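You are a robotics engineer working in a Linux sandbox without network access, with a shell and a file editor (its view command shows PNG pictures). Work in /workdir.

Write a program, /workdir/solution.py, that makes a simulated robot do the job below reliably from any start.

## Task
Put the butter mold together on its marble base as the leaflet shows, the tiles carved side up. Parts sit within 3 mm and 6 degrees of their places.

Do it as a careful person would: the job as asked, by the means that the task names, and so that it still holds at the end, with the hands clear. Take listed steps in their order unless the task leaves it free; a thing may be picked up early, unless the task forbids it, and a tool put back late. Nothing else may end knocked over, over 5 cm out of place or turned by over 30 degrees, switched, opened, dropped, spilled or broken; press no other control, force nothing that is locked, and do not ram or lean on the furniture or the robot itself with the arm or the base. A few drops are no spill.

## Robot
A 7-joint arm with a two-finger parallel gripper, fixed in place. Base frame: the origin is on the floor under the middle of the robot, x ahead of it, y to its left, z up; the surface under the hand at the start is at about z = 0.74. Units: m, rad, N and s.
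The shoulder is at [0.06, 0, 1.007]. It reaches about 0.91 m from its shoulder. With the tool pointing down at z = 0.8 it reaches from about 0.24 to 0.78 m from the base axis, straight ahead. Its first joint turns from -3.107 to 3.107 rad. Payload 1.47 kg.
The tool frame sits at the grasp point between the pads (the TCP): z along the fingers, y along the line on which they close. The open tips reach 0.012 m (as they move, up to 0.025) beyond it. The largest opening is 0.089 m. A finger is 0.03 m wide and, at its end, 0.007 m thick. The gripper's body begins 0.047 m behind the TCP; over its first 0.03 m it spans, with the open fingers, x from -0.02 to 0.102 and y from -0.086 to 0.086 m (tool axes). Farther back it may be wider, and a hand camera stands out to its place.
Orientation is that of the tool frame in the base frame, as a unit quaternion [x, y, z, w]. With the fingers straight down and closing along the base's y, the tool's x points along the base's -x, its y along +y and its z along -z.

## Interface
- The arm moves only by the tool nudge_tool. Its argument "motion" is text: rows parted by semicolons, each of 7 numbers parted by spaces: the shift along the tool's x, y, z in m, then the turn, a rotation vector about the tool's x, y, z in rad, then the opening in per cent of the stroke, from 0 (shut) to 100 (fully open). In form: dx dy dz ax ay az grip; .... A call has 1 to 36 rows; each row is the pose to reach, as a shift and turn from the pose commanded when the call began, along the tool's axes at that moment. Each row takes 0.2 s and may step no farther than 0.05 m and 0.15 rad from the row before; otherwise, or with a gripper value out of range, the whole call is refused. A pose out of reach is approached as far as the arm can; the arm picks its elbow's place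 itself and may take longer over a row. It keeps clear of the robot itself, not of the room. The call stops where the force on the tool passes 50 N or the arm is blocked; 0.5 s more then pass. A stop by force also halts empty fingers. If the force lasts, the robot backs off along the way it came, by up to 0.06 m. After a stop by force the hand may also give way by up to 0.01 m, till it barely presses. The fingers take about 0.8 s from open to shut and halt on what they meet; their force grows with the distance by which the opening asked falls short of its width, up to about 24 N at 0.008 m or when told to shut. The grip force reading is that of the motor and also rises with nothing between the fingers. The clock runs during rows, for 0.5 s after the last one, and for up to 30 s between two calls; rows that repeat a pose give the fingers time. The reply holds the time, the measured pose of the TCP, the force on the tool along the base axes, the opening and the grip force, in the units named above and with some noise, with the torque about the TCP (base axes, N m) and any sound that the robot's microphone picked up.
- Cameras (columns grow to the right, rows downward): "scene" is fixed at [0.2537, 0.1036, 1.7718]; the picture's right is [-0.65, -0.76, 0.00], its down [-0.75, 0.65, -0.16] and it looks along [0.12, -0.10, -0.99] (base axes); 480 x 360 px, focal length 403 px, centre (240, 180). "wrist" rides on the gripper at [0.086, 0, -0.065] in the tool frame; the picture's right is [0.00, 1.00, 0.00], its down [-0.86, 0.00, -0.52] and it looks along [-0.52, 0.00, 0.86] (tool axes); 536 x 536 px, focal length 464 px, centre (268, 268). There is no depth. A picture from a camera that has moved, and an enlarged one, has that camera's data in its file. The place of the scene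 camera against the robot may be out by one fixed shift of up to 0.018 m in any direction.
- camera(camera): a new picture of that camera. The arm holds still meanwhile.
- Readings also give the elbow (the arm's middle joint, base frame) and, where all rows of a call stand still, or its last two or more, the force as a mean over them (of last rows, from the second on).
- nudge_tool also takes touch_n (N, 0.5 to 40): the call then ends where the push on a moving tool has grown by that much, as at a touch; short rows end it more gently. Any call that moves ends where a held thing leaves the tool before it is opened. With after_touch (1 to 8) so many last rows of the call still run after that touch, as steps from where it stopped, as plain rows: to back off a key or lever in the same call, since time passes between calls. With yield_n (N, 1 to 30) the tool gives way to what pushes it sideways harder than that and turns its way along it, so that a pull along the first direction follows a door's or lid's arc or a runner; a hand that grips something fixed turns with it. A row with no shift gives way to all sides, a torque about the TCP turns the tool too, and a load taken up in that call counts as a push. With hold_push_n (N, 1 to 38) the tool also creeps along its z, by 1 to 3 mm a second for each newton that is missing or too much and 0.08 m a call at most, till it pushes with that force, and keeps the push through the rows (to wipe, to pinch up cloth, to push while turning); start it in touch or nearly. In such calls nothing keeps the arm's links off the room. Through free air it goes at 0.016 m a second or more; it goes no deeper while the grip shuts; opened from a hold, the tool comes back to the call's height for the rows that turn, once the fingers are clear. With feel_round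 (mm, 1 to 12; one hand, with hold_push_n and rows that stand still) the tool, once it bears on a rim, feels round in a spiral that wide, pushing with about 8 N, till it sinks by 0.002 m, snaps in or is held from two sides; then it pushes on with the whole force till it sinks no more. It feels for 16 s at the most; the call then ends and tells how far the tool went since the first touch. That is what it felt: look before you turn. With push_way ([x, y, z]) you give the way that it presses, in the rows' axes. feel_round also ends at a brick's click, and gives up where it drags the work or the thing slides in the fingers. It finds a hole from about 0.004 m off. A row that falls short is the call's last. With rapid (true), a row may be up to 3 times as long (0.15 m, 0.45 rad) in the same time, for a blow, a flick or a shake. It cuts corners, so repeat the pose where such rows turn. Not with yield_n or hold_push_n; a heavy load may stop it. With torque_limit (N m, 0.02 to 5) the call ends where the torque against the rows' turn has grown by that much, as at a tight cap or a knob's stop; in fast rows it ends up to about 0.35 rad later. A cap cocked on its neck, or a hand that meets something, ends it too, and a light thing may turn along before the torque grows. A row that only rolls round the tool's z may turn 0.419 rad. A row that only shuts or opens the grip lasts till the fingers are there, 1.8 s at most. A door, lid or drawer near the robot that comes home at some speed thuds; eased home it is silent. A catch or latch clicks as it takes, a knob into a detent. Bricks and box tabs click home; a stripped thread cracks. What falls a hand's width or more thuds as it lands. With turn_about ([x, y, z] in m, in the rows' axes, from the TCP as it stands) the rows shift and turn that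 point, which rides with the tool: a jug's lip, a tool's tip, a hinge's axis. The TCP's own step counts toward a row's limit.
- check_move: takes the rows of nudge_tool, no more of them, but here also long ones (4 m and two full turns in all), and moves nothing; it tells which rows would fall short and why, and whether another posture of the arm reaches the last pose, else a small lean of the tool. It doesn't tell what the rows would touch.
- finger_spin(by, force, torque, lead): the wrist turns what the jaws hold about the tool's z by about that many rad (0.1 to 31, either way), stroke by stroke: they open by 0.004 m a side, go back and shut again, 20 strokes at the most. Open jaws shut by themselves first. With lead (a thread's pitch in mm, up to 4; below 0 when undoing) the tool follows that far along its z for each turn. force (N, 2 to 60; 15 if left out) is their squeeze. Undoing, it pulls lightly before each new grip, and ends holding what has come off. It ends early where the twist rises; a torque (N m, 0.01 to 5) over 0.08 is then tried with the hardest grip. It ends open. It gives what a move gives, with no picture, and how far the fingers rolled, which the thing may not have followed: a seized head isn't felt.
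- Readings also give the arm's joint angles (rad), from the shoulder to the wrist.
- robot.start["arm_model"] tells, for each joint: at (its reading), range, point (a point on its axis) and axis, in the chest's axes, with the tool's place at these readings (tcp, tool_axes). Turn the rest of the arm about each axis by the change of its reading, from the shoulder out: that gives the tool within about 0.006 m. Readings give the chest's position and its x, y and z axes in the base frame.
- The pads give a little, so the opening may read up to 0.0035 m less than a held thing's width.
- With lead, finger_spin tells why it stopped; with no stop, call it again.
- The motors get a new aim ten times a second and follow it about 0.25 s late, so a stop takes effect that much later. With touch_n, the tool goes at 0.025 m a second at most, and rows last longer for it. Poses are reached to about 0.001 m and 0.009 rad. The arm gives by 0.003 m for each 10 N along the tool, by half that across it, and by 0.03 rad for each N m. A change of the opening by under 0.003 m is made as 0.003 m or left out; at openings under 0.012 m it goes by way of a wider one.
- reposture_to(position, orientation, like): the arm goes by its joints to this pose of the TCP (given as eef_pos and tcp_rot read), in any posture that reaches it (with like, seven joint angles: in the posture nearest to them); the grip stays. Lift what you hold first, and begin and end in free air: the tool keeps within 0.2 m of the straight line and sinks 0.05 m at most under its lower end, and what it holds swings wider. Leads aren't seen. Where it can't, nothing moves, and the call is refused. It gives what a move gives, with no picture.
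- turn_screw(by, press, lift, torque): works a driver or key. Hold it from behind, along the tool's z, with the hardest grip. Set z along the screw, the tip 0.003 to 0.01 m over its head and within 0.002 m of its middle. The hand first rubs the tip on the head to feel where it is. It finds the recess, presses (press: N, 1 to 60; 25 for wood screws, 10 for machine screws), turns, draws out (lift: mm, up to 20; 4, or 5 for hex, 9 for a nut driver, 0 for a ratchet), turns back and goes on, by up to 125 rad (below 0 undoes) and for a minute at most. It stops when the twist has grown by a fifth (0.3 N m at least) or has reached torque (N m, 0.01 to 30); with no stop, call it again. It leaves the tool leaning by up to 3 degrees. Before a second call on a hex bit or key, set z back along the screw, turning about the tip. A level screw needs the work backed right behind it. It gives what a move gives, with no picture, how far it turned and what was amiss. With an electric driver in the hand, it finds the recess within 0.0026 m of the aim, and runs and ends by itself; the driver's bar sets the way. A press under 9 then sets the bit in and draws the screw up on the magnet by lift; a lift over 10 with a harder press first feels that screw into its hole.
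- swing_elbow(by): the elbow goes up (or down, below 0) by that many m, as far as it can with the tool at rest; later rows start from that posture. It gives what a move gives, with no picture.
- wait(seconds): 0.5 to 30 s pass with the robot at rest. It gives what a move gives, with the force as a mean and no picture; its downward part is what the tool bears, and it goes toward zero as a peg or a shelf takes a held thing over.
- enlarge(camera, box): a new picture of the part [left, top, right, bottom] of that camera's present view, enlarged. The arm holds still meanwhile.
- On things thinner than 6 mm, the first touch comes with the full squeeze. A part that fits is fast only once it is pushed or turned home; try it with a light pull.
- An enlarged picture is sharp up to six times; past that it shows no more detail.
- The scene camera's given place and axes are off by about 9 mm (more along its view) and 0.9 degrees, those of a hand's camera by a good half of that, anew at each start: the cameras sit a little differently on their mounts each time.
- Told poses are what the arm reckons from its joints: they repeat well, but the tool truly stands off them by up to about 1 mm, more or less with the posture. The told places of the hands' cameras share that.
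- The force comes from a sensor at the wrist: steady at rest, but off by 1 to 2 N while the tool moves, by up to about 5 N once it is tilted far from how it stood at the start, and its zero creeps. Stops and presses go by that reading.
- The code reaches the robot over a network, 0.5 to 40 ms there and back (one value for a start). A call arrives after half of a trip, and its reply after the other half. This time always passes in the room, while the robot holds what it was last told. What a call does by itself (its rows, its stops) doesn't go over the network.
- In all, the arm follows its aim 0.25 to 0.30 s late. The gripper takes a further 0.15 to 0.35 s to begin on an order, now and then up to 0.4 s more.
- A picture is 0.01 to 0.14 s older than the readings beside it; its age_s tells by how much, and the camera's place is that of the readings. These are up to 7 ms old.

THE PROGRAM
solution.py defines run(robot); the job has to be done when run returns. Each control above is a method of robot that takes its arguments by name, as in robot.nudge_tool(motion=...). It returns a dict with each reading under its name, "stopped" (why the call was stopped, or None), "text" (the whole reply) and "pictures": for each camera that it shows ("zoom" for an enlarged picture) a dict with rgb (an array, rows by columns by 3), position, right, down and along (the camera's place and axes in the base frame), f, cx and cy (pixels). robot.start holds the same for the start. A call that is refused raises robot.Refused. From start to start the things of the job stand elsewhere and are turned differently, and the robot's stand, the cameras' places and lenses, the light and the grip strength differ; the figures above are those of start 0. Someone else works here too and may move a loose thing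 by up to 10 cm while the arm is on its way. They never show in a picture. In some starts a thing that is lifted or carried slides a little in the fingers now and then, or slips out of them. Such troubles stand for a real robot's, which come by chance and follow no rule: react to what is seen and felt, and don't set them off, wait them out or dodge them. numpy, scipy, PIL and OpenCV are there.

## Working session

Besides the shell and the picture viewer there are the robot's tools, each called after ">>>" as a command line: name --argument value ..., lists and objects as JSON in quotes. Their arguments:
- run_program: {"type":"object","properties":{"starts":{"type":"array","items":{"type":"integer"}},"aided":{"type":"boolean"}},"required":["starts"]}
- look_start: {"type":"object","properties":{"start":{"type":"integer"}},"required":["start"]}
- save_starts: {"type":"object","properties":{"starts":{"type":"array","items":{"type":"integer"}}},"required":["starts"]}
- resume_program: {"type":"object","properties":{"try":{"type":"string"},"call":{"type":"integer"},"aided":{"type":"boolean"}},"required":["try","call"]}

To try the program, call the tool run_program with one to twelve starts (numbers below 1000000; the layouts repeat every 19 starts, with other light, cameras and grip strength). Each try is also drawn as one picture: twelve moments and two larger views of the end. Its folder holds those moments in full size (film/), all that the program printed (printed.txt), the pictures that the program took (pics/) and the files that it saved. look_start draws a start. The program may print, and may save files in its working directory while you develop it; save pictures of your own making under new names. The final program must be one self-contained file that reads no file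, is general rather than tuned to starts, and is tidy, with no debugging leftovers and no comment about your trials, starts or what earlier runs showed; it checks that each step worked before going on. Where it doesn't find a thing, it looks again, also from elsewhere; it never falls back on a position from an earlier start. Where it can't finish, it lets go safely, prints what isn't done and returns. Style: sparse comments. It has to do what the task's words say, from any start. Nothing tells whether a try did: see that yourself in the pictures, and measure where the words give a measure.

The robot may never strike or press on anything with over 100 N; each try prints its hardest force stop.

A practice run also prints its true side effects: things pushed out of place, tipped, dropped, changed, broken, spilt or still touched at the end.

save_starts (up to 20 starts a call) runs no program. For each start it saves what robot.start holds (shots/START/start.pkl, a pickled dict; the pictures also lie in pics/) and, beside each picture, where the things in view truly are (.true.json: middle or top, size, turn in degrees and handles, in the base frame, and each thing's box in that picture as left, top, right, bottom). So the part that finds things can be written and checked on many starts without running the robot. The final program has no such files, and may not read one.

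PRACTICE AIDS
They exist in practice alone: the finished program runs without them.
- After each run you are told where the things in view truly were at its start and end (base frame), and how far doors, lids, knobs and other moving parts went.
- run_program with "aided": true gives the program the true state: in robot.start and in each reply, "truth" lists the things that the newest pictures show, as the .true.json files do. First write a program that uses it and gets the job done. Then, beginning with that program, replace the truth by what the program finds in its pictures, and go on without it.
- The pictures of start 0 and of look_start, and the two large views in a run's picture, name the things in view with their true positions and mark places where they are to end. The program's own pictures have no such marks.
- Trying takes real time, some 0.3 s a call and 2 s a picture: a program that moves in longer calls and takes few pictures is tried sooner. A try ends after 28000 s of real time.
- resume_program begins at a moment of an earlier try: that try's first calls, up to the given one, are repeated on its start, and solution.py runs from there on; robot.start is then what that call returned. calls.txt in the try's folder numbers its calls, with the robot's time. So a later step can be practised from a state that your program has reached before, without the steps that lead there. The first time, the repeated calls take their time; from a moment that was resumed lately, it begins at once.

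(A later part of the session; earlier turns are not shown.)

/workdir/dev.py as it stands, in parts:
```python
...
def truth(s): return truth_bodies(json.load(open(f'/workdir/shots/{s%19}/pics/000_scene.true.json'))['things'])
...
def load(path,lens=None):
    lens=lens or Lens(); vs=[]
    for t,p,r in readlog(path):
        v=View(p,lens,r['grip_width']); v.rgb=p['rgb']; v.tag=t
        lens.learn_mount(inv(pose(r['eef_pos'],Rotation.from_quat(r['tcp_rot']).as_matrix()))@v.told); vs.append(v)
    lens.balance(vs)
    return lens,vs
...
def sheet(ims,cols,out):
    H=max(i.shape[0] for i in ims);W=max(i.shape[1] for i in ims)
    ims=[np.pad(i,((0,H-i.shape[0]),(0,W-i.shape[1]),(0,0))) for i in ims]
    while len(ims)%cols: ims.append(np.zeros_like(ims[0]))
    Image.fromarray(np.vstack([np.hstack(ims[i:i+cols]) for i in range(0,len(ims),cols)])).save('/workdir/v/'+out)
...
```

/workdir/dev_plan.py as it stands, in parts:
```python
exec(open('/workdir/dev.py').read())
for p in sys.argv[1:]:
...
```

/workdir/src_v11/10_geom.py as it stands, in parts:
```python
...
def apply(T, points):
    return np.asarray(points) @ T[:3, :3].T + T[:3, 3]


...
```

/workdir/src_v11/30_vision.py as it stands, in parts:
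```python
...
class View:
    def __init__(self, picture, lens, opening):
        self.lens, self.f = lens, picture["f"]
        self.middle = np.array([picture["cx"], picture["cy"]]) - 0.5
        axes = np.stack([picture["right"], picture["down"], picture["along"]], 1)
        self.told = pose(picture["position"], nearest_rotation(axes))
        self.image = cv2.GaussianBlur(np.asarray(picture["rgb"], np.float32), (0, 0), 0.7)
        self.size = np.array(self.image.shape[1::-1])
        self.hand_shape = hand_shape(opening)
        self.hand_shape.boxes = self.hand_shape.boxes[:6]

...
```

View /workdir/v/a.png

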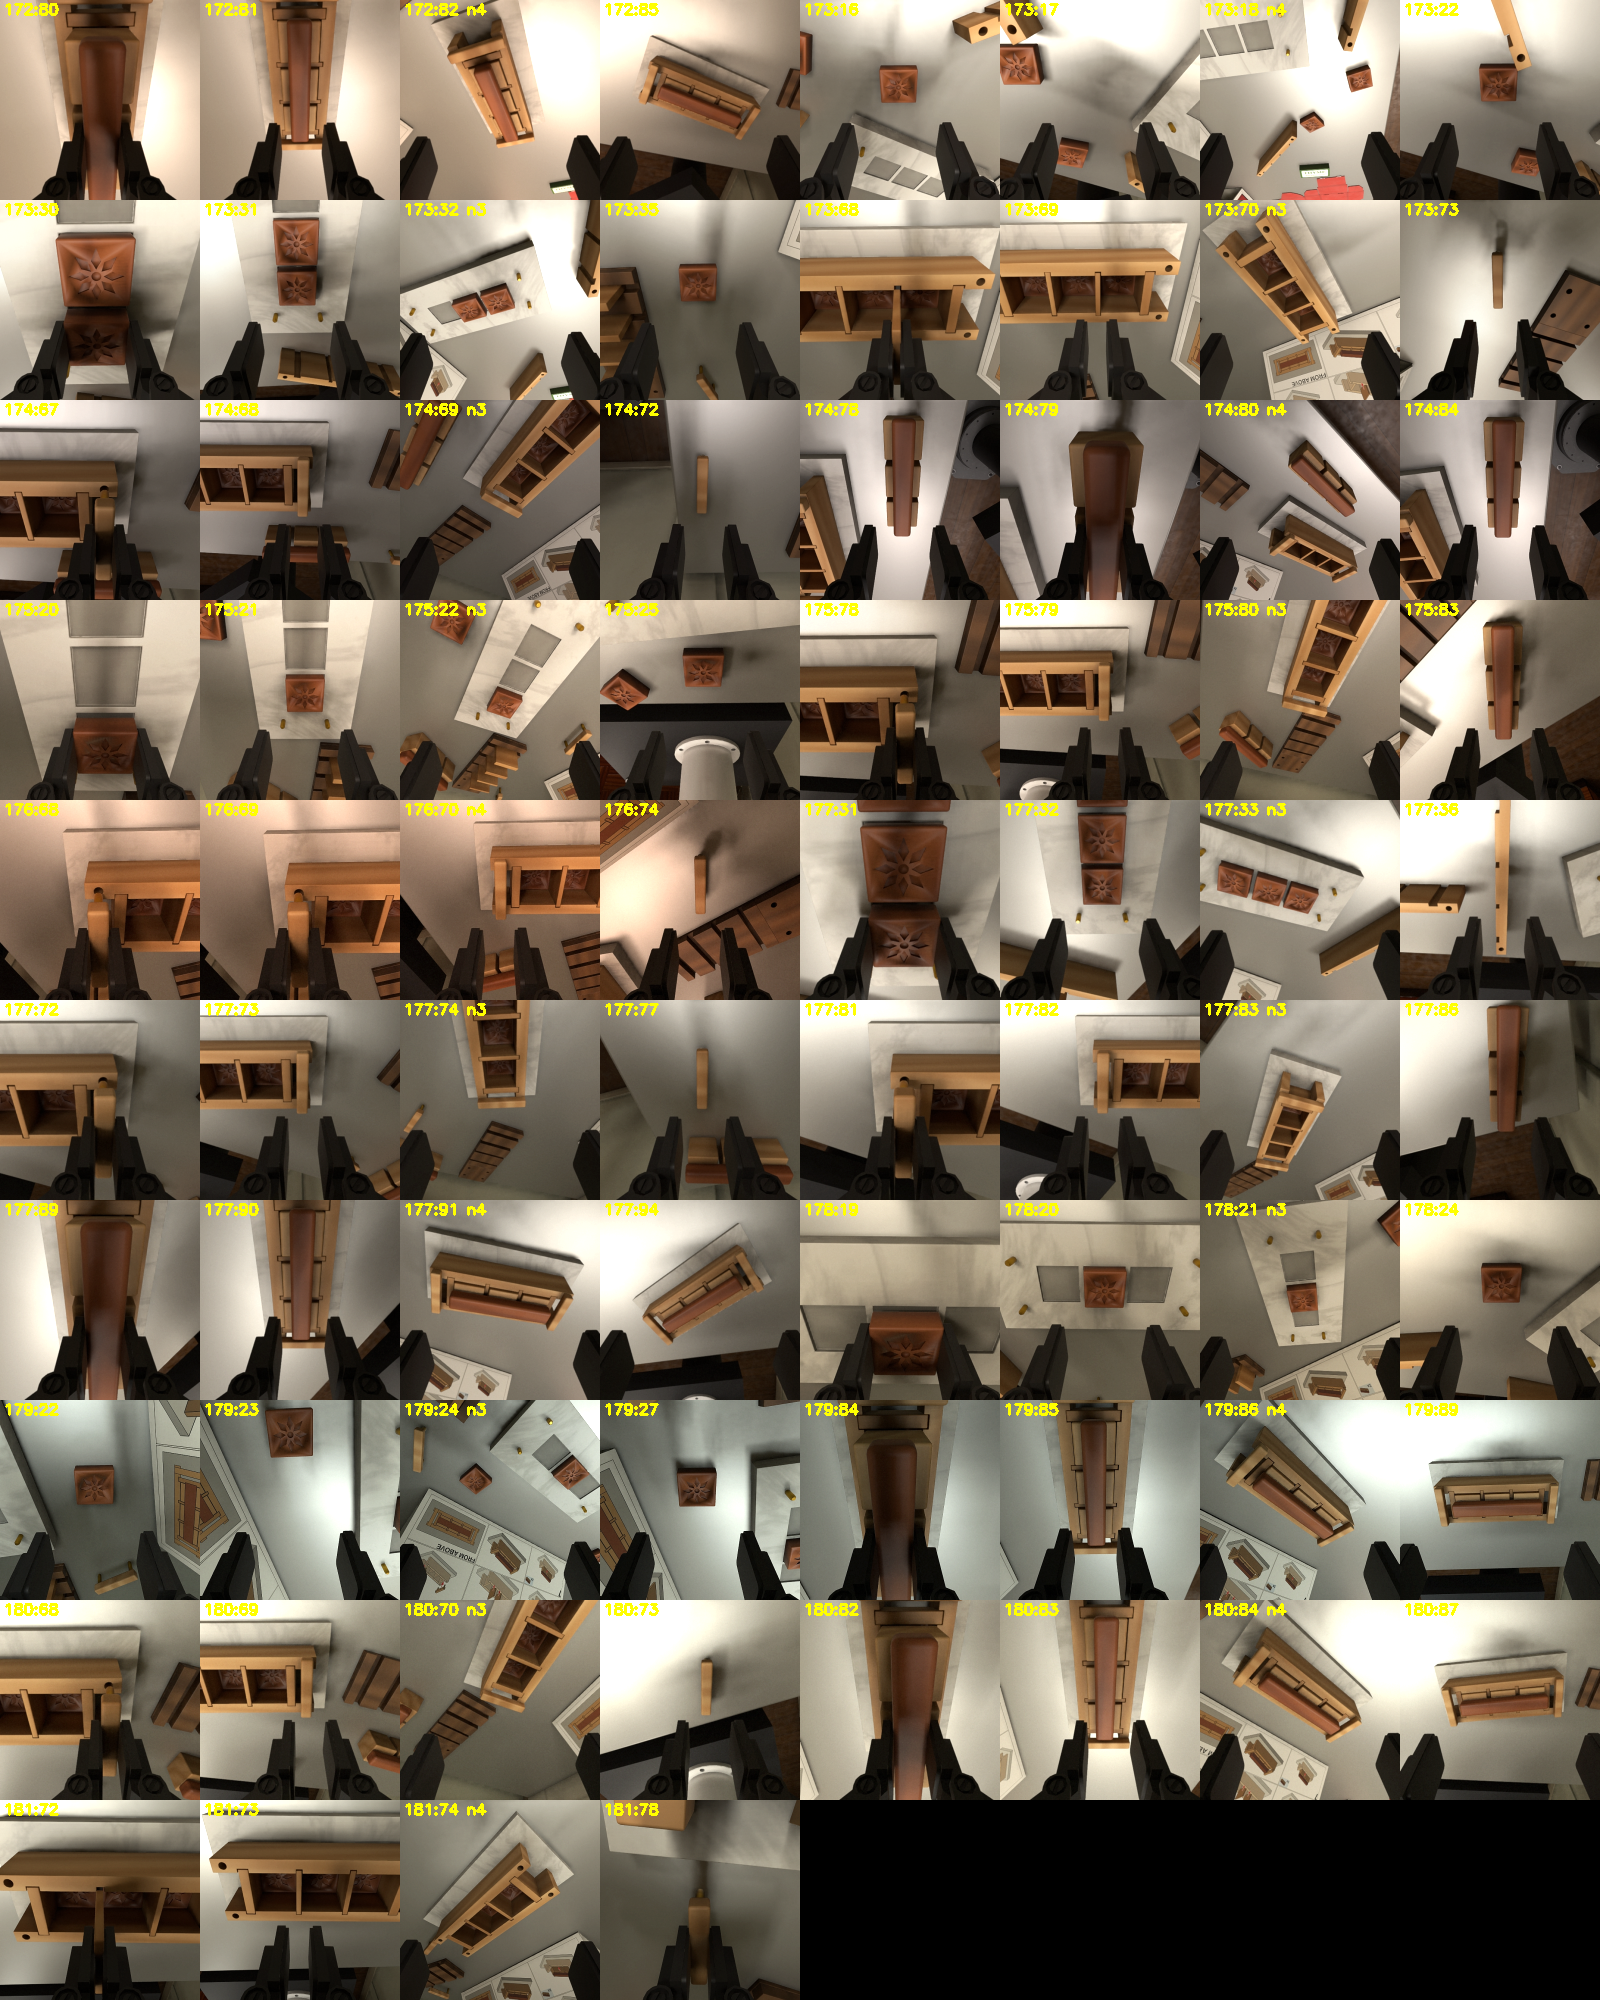

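```bash
cd /workdir && cat > /tmp/tiles.py <<'E'
exec(open('/workdir/dev.py').read())
run=sys.argv[1]; ims=[]; ends=[]
for s in map(int,sys.argv[2:]):
    fs=sorted(glob.glob('runs/%s_start%d/pics/*_wrist.png'%(run,s)))[1:]
    base=[b for b in truth(s) if b.kind=='base'][0]
    P=apply(base.T,[(x*.047+dx,dy,.035) for x in(-1,0,1) for dx in(-.015,.015) for dy in(-.015,.015)])
    best=None
    for i,f in enumerate(fs):
        if not 28<i<62: continue
        c=json.load(open(f[:-3]+'json'))
        c=c.get('camera',c) if isinstance(c.get('camera'),dict) else c
        A=np.array([c['right'],c['down'],c['along']]); q=(P-c['position'])@A.T
        uv=q[:,:2]/q[:,2:]*c['f']+[c['cx'],c['cy']]
        if (q[:,2]<=0).any() or uv.min()<5 or uv[:,0].max()>530 or uv[:,1].max()>335: continue
        im=np.asarray(Image.open(f).convert('RGB')).astype(float)
        px=im[uv[:,1].astype(int),uv[:,0].astype(int)]+3
        red=((px[:,0]/px[:,1]>1.5)).mean()
        sc=red+0.002*np.ptp(uv,axis=0).max()/3+px.mean()/1000
        if best is None or sc>best[0]: best=(sc,i,im,uv)
    sc,i,im,uv=best
    m=uv.mean(0); h=int(np.ptp(uv,axis=0).max()/2+30)
    M=np.array([[200/h,0,200-m[0]*200/h],[0,200/h,200-m[1]*200/h]])
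    cr=cv2.warpAffine(im,M,(400,400),flags=cv2.INTER_CUBIC)
    cr=np.clip(255*(np.clip(cr,0,255)/255)**0.7,0,255).astype(np.uint8)
    cv2.putText(cr,'%d:%d'%(s,i),(3,18),0,.6,(255,255,0),2); ims.append(cr)
    f=sorted(glob.glob('runs/%s_start%d/film/*.png'%(run,s)))
    for g in (f[0],f[-1]):
        e=np.array(Image.open(g).convert('RGB').resize((480,300))); cv2.putText(e,str(s),(3,18),0,.6,(255,255,0),2); ends.append(e)
sheet(ims,5,'a.png'); sheet(ends,4,'b.png')
E
python3 /tmp/tiles.py 044 $(seq 172 181)
```

```text
(no output)
```

View /workdir/v/a.png

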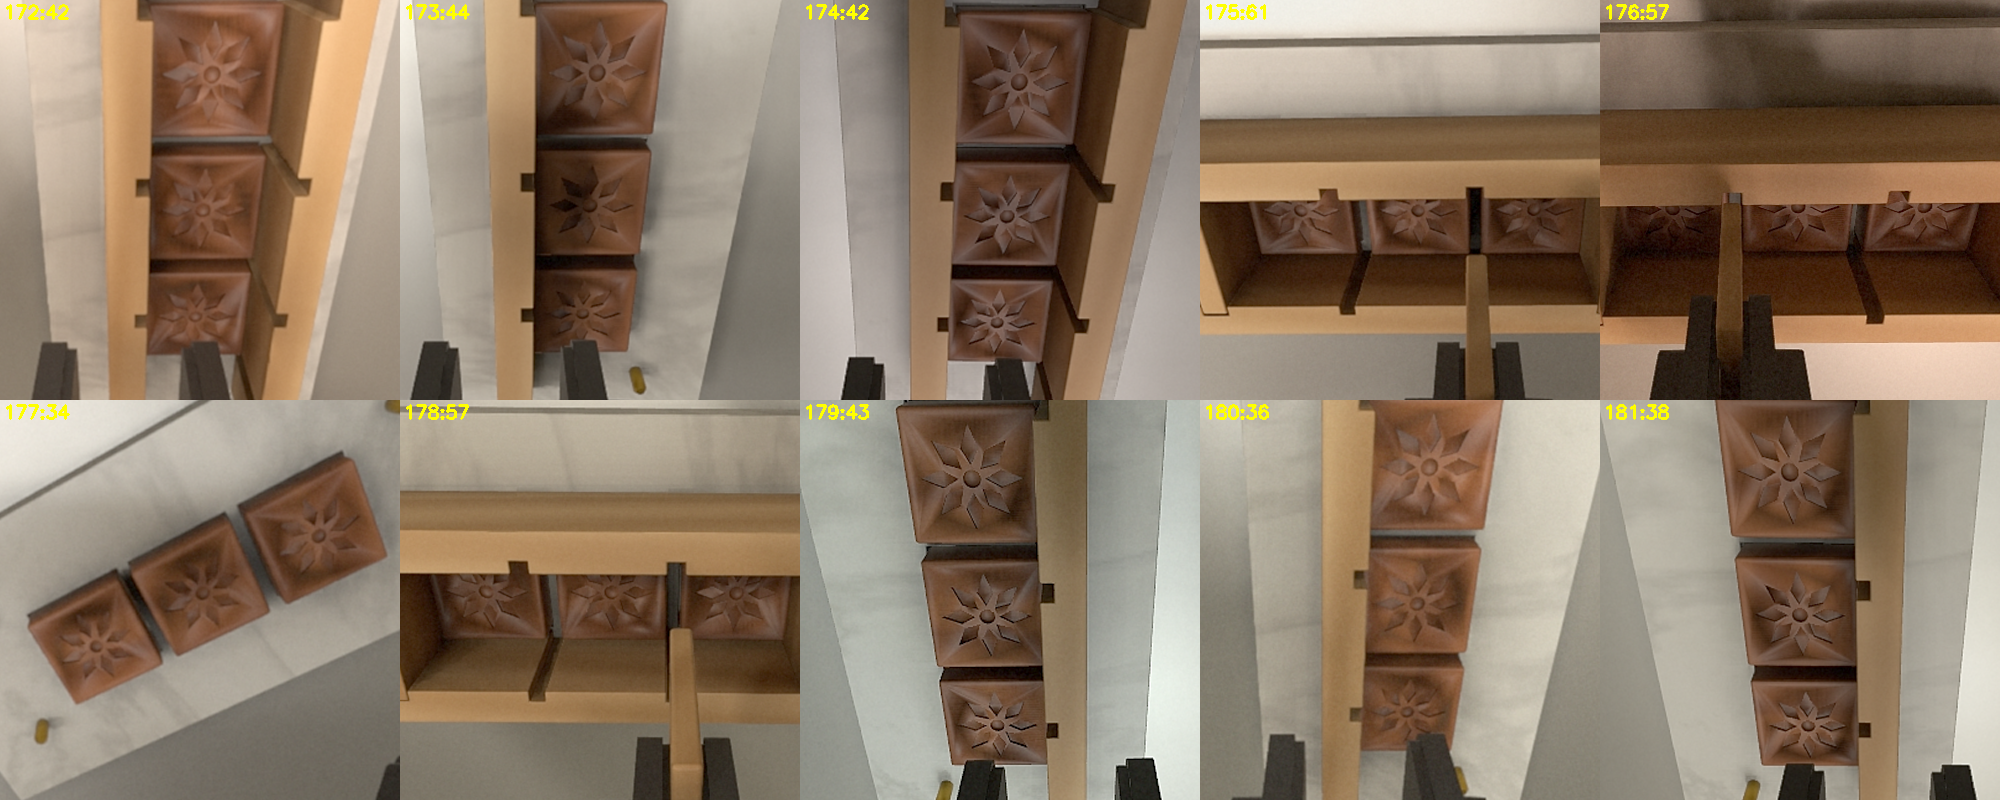

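View /workdir/v/b.png

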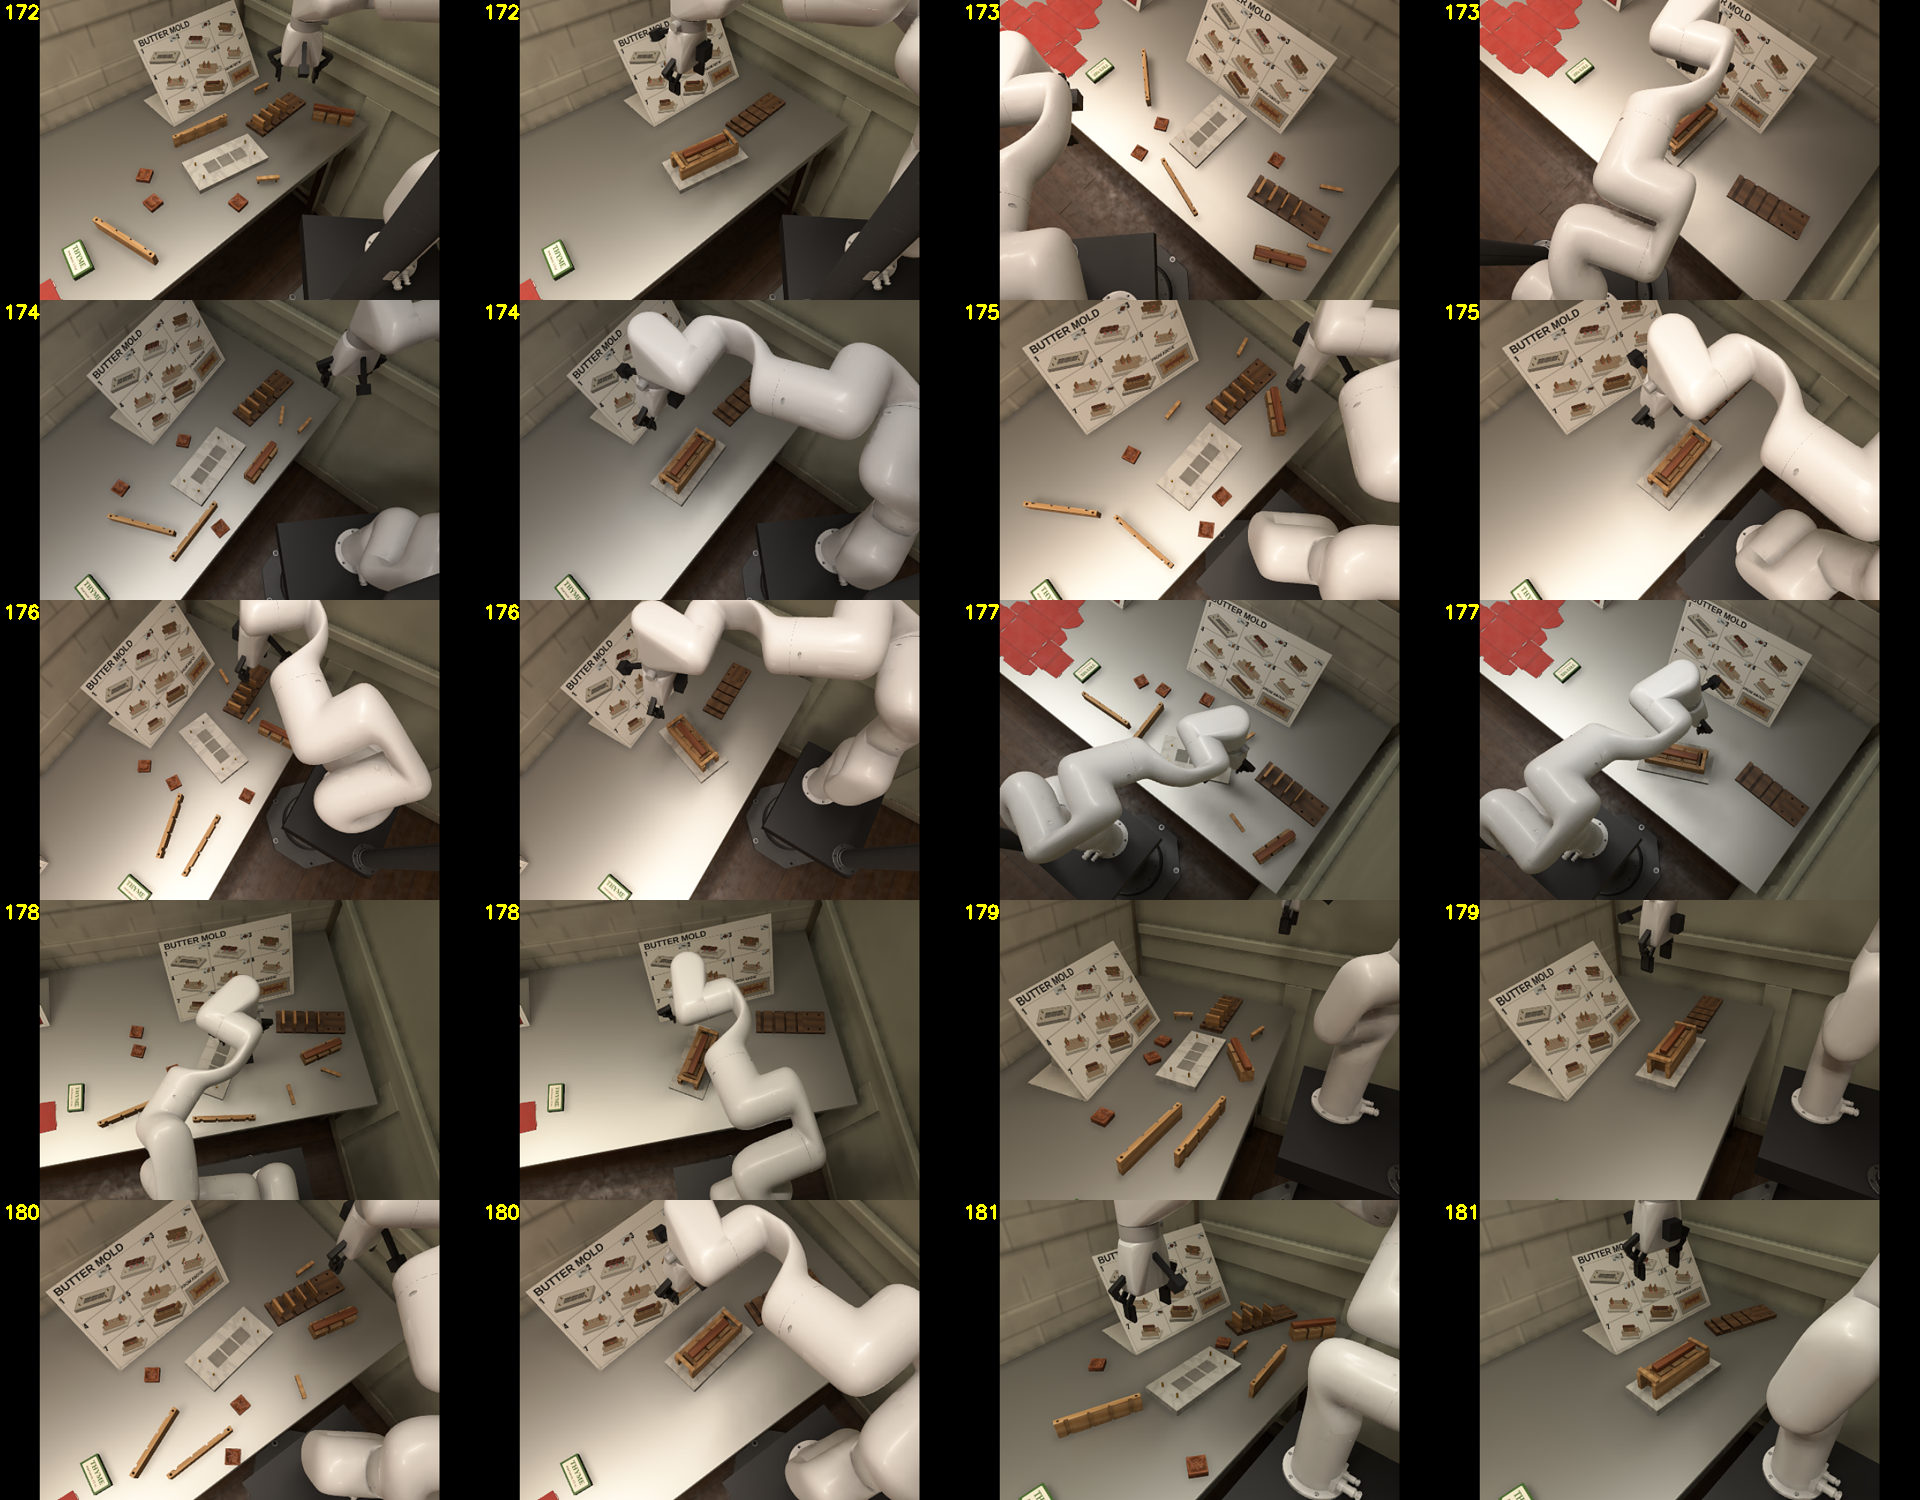

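```bash
cd /workdir && python3 - <<'E'
import numpy as np
# base x y yaw | sides, ends, dividers, clamps, presser (x y yaw), mm and degrees
T={172:"327 444 -55 350 460 -55 305 428 125 286 504 -55 369 385 -55 314 463 -55 341 425 -55 379 372 125 276 517 125 328 444 -55",
173:"354 524 -139 336 546 41 373 504 -139 300 477 41 409 573 41 337 510 41 372 541 41 422 583 41 288 467 41 355 525 41",
174:"368 403 -41 386 424 -41 350 382 139 313 451 -41 423 356 -41 386 388 -41 350 419 -41 301 461 139 435 344 -41 368 403 139",
175:"373 -17 -85 401 -14 -85 346 -19 95 367 55 -85 380 -89 -85 372 7 -85 376 -40 -85 366 72 -85 381 -106 95 374 -18 95",
176:"501 106 -19 510 133 -19 492 80 161 432 130 -19 570 83 161 524 99 161 479 114 -19 585 78 -19 417 135 -19 502 107 161",
177:"432 -59 -64 407 -71 116 457 -47 -64 464 -124 -64 400 6 -64 442 -80 -64 422 -38 -64 393 20 116 471 -139 116 432 -59 116",
178:"488 79 149 502 103 -31 474 55 149 550 41 -31 426 116 -31 508 67 -31 468 91 -31 412 125 149 565 33 -31 489 79 149",
179:"470 -10 -90 497 -10 -90 442 -10 90 470 62 -90 470 -83 -90 470 13 -90 470 -34 -90 470 79 90 469 -99 -90 470 -11 90",
180:"478 30 -80 505 34 -80 451 25 100 490 -42 -80 466 101 -80 482 6 -80 474 53 -80 493 -58 100 463 118 -80 479 29 100",
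181:"425 -45 -93 453 -46 -93 398 -44 87 429 28 -93 421 -117 -93 427 -21 -93 424 -68 -93 420 -133 -93 430 44 87 426 -45 87"}
want=np.array([(0,27.5)]*2+[(72.5,0)]*2+[(23.5,0)]*2+[(89,0)]*2+[(0,0)])
for s,t in T.items():
    a=np.array(t.split(),float).reshape(-1,3); y=np.radians(a[0,2]); R=np.array([[np.cos(y),np.sin(y)],[-np.sin(y),np.cos(y)]])
    e=np.linalg.norm(np.abs((a[1:,:2]-a[0,:2])@R.T)-want,axis=1)
    print(s,'worst %.1f mm'%e.max(),'%.0f deg'%np.abs((a[1:,2]-a[0,2]+90)%180-90).max())
E
md5sum solution.py final_v11.py runs/044_start181/solution.py; grep -n "open(\|pickle\|truth" solution.py
```

```text
172 worst 1.3 mm 0 deg
173 worst 1.8 mm 0 deg
174 worst 0.6 mm 0 deg
175 worst 1.4 mm 0 deg
176 worst 1.4 mm 0 deg
177 worst 1.0 mm 0 deg
178 worst 1.0 mm 0 deg
179 worst 1.0 mm 0 deg
180 worst 1.4 mm 0 deg
181 worst 1.0 mm 0 deg
6cddd77e6e10d94a8f2d4e9998478aa0  solution.py
6cddd77e6e10d94a8f2d4e9998478aa0  final_v11.py
6cddd77e6e10d94a8f2d4e9998478aa0  runs/044_start181/solution.py
1436:    def in_the_open(self, roll):
1447:            roomy = self.in_the_open(np.clip(usual[6], -2.5, 2.5))
1544:        self.line(self.in_the_open(bearing(self.arm.aim[:3, 3]) - hand_yaw(self.arm.aim)), 0.04)
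1545:        self.travel(self.in_the_open(0))
```

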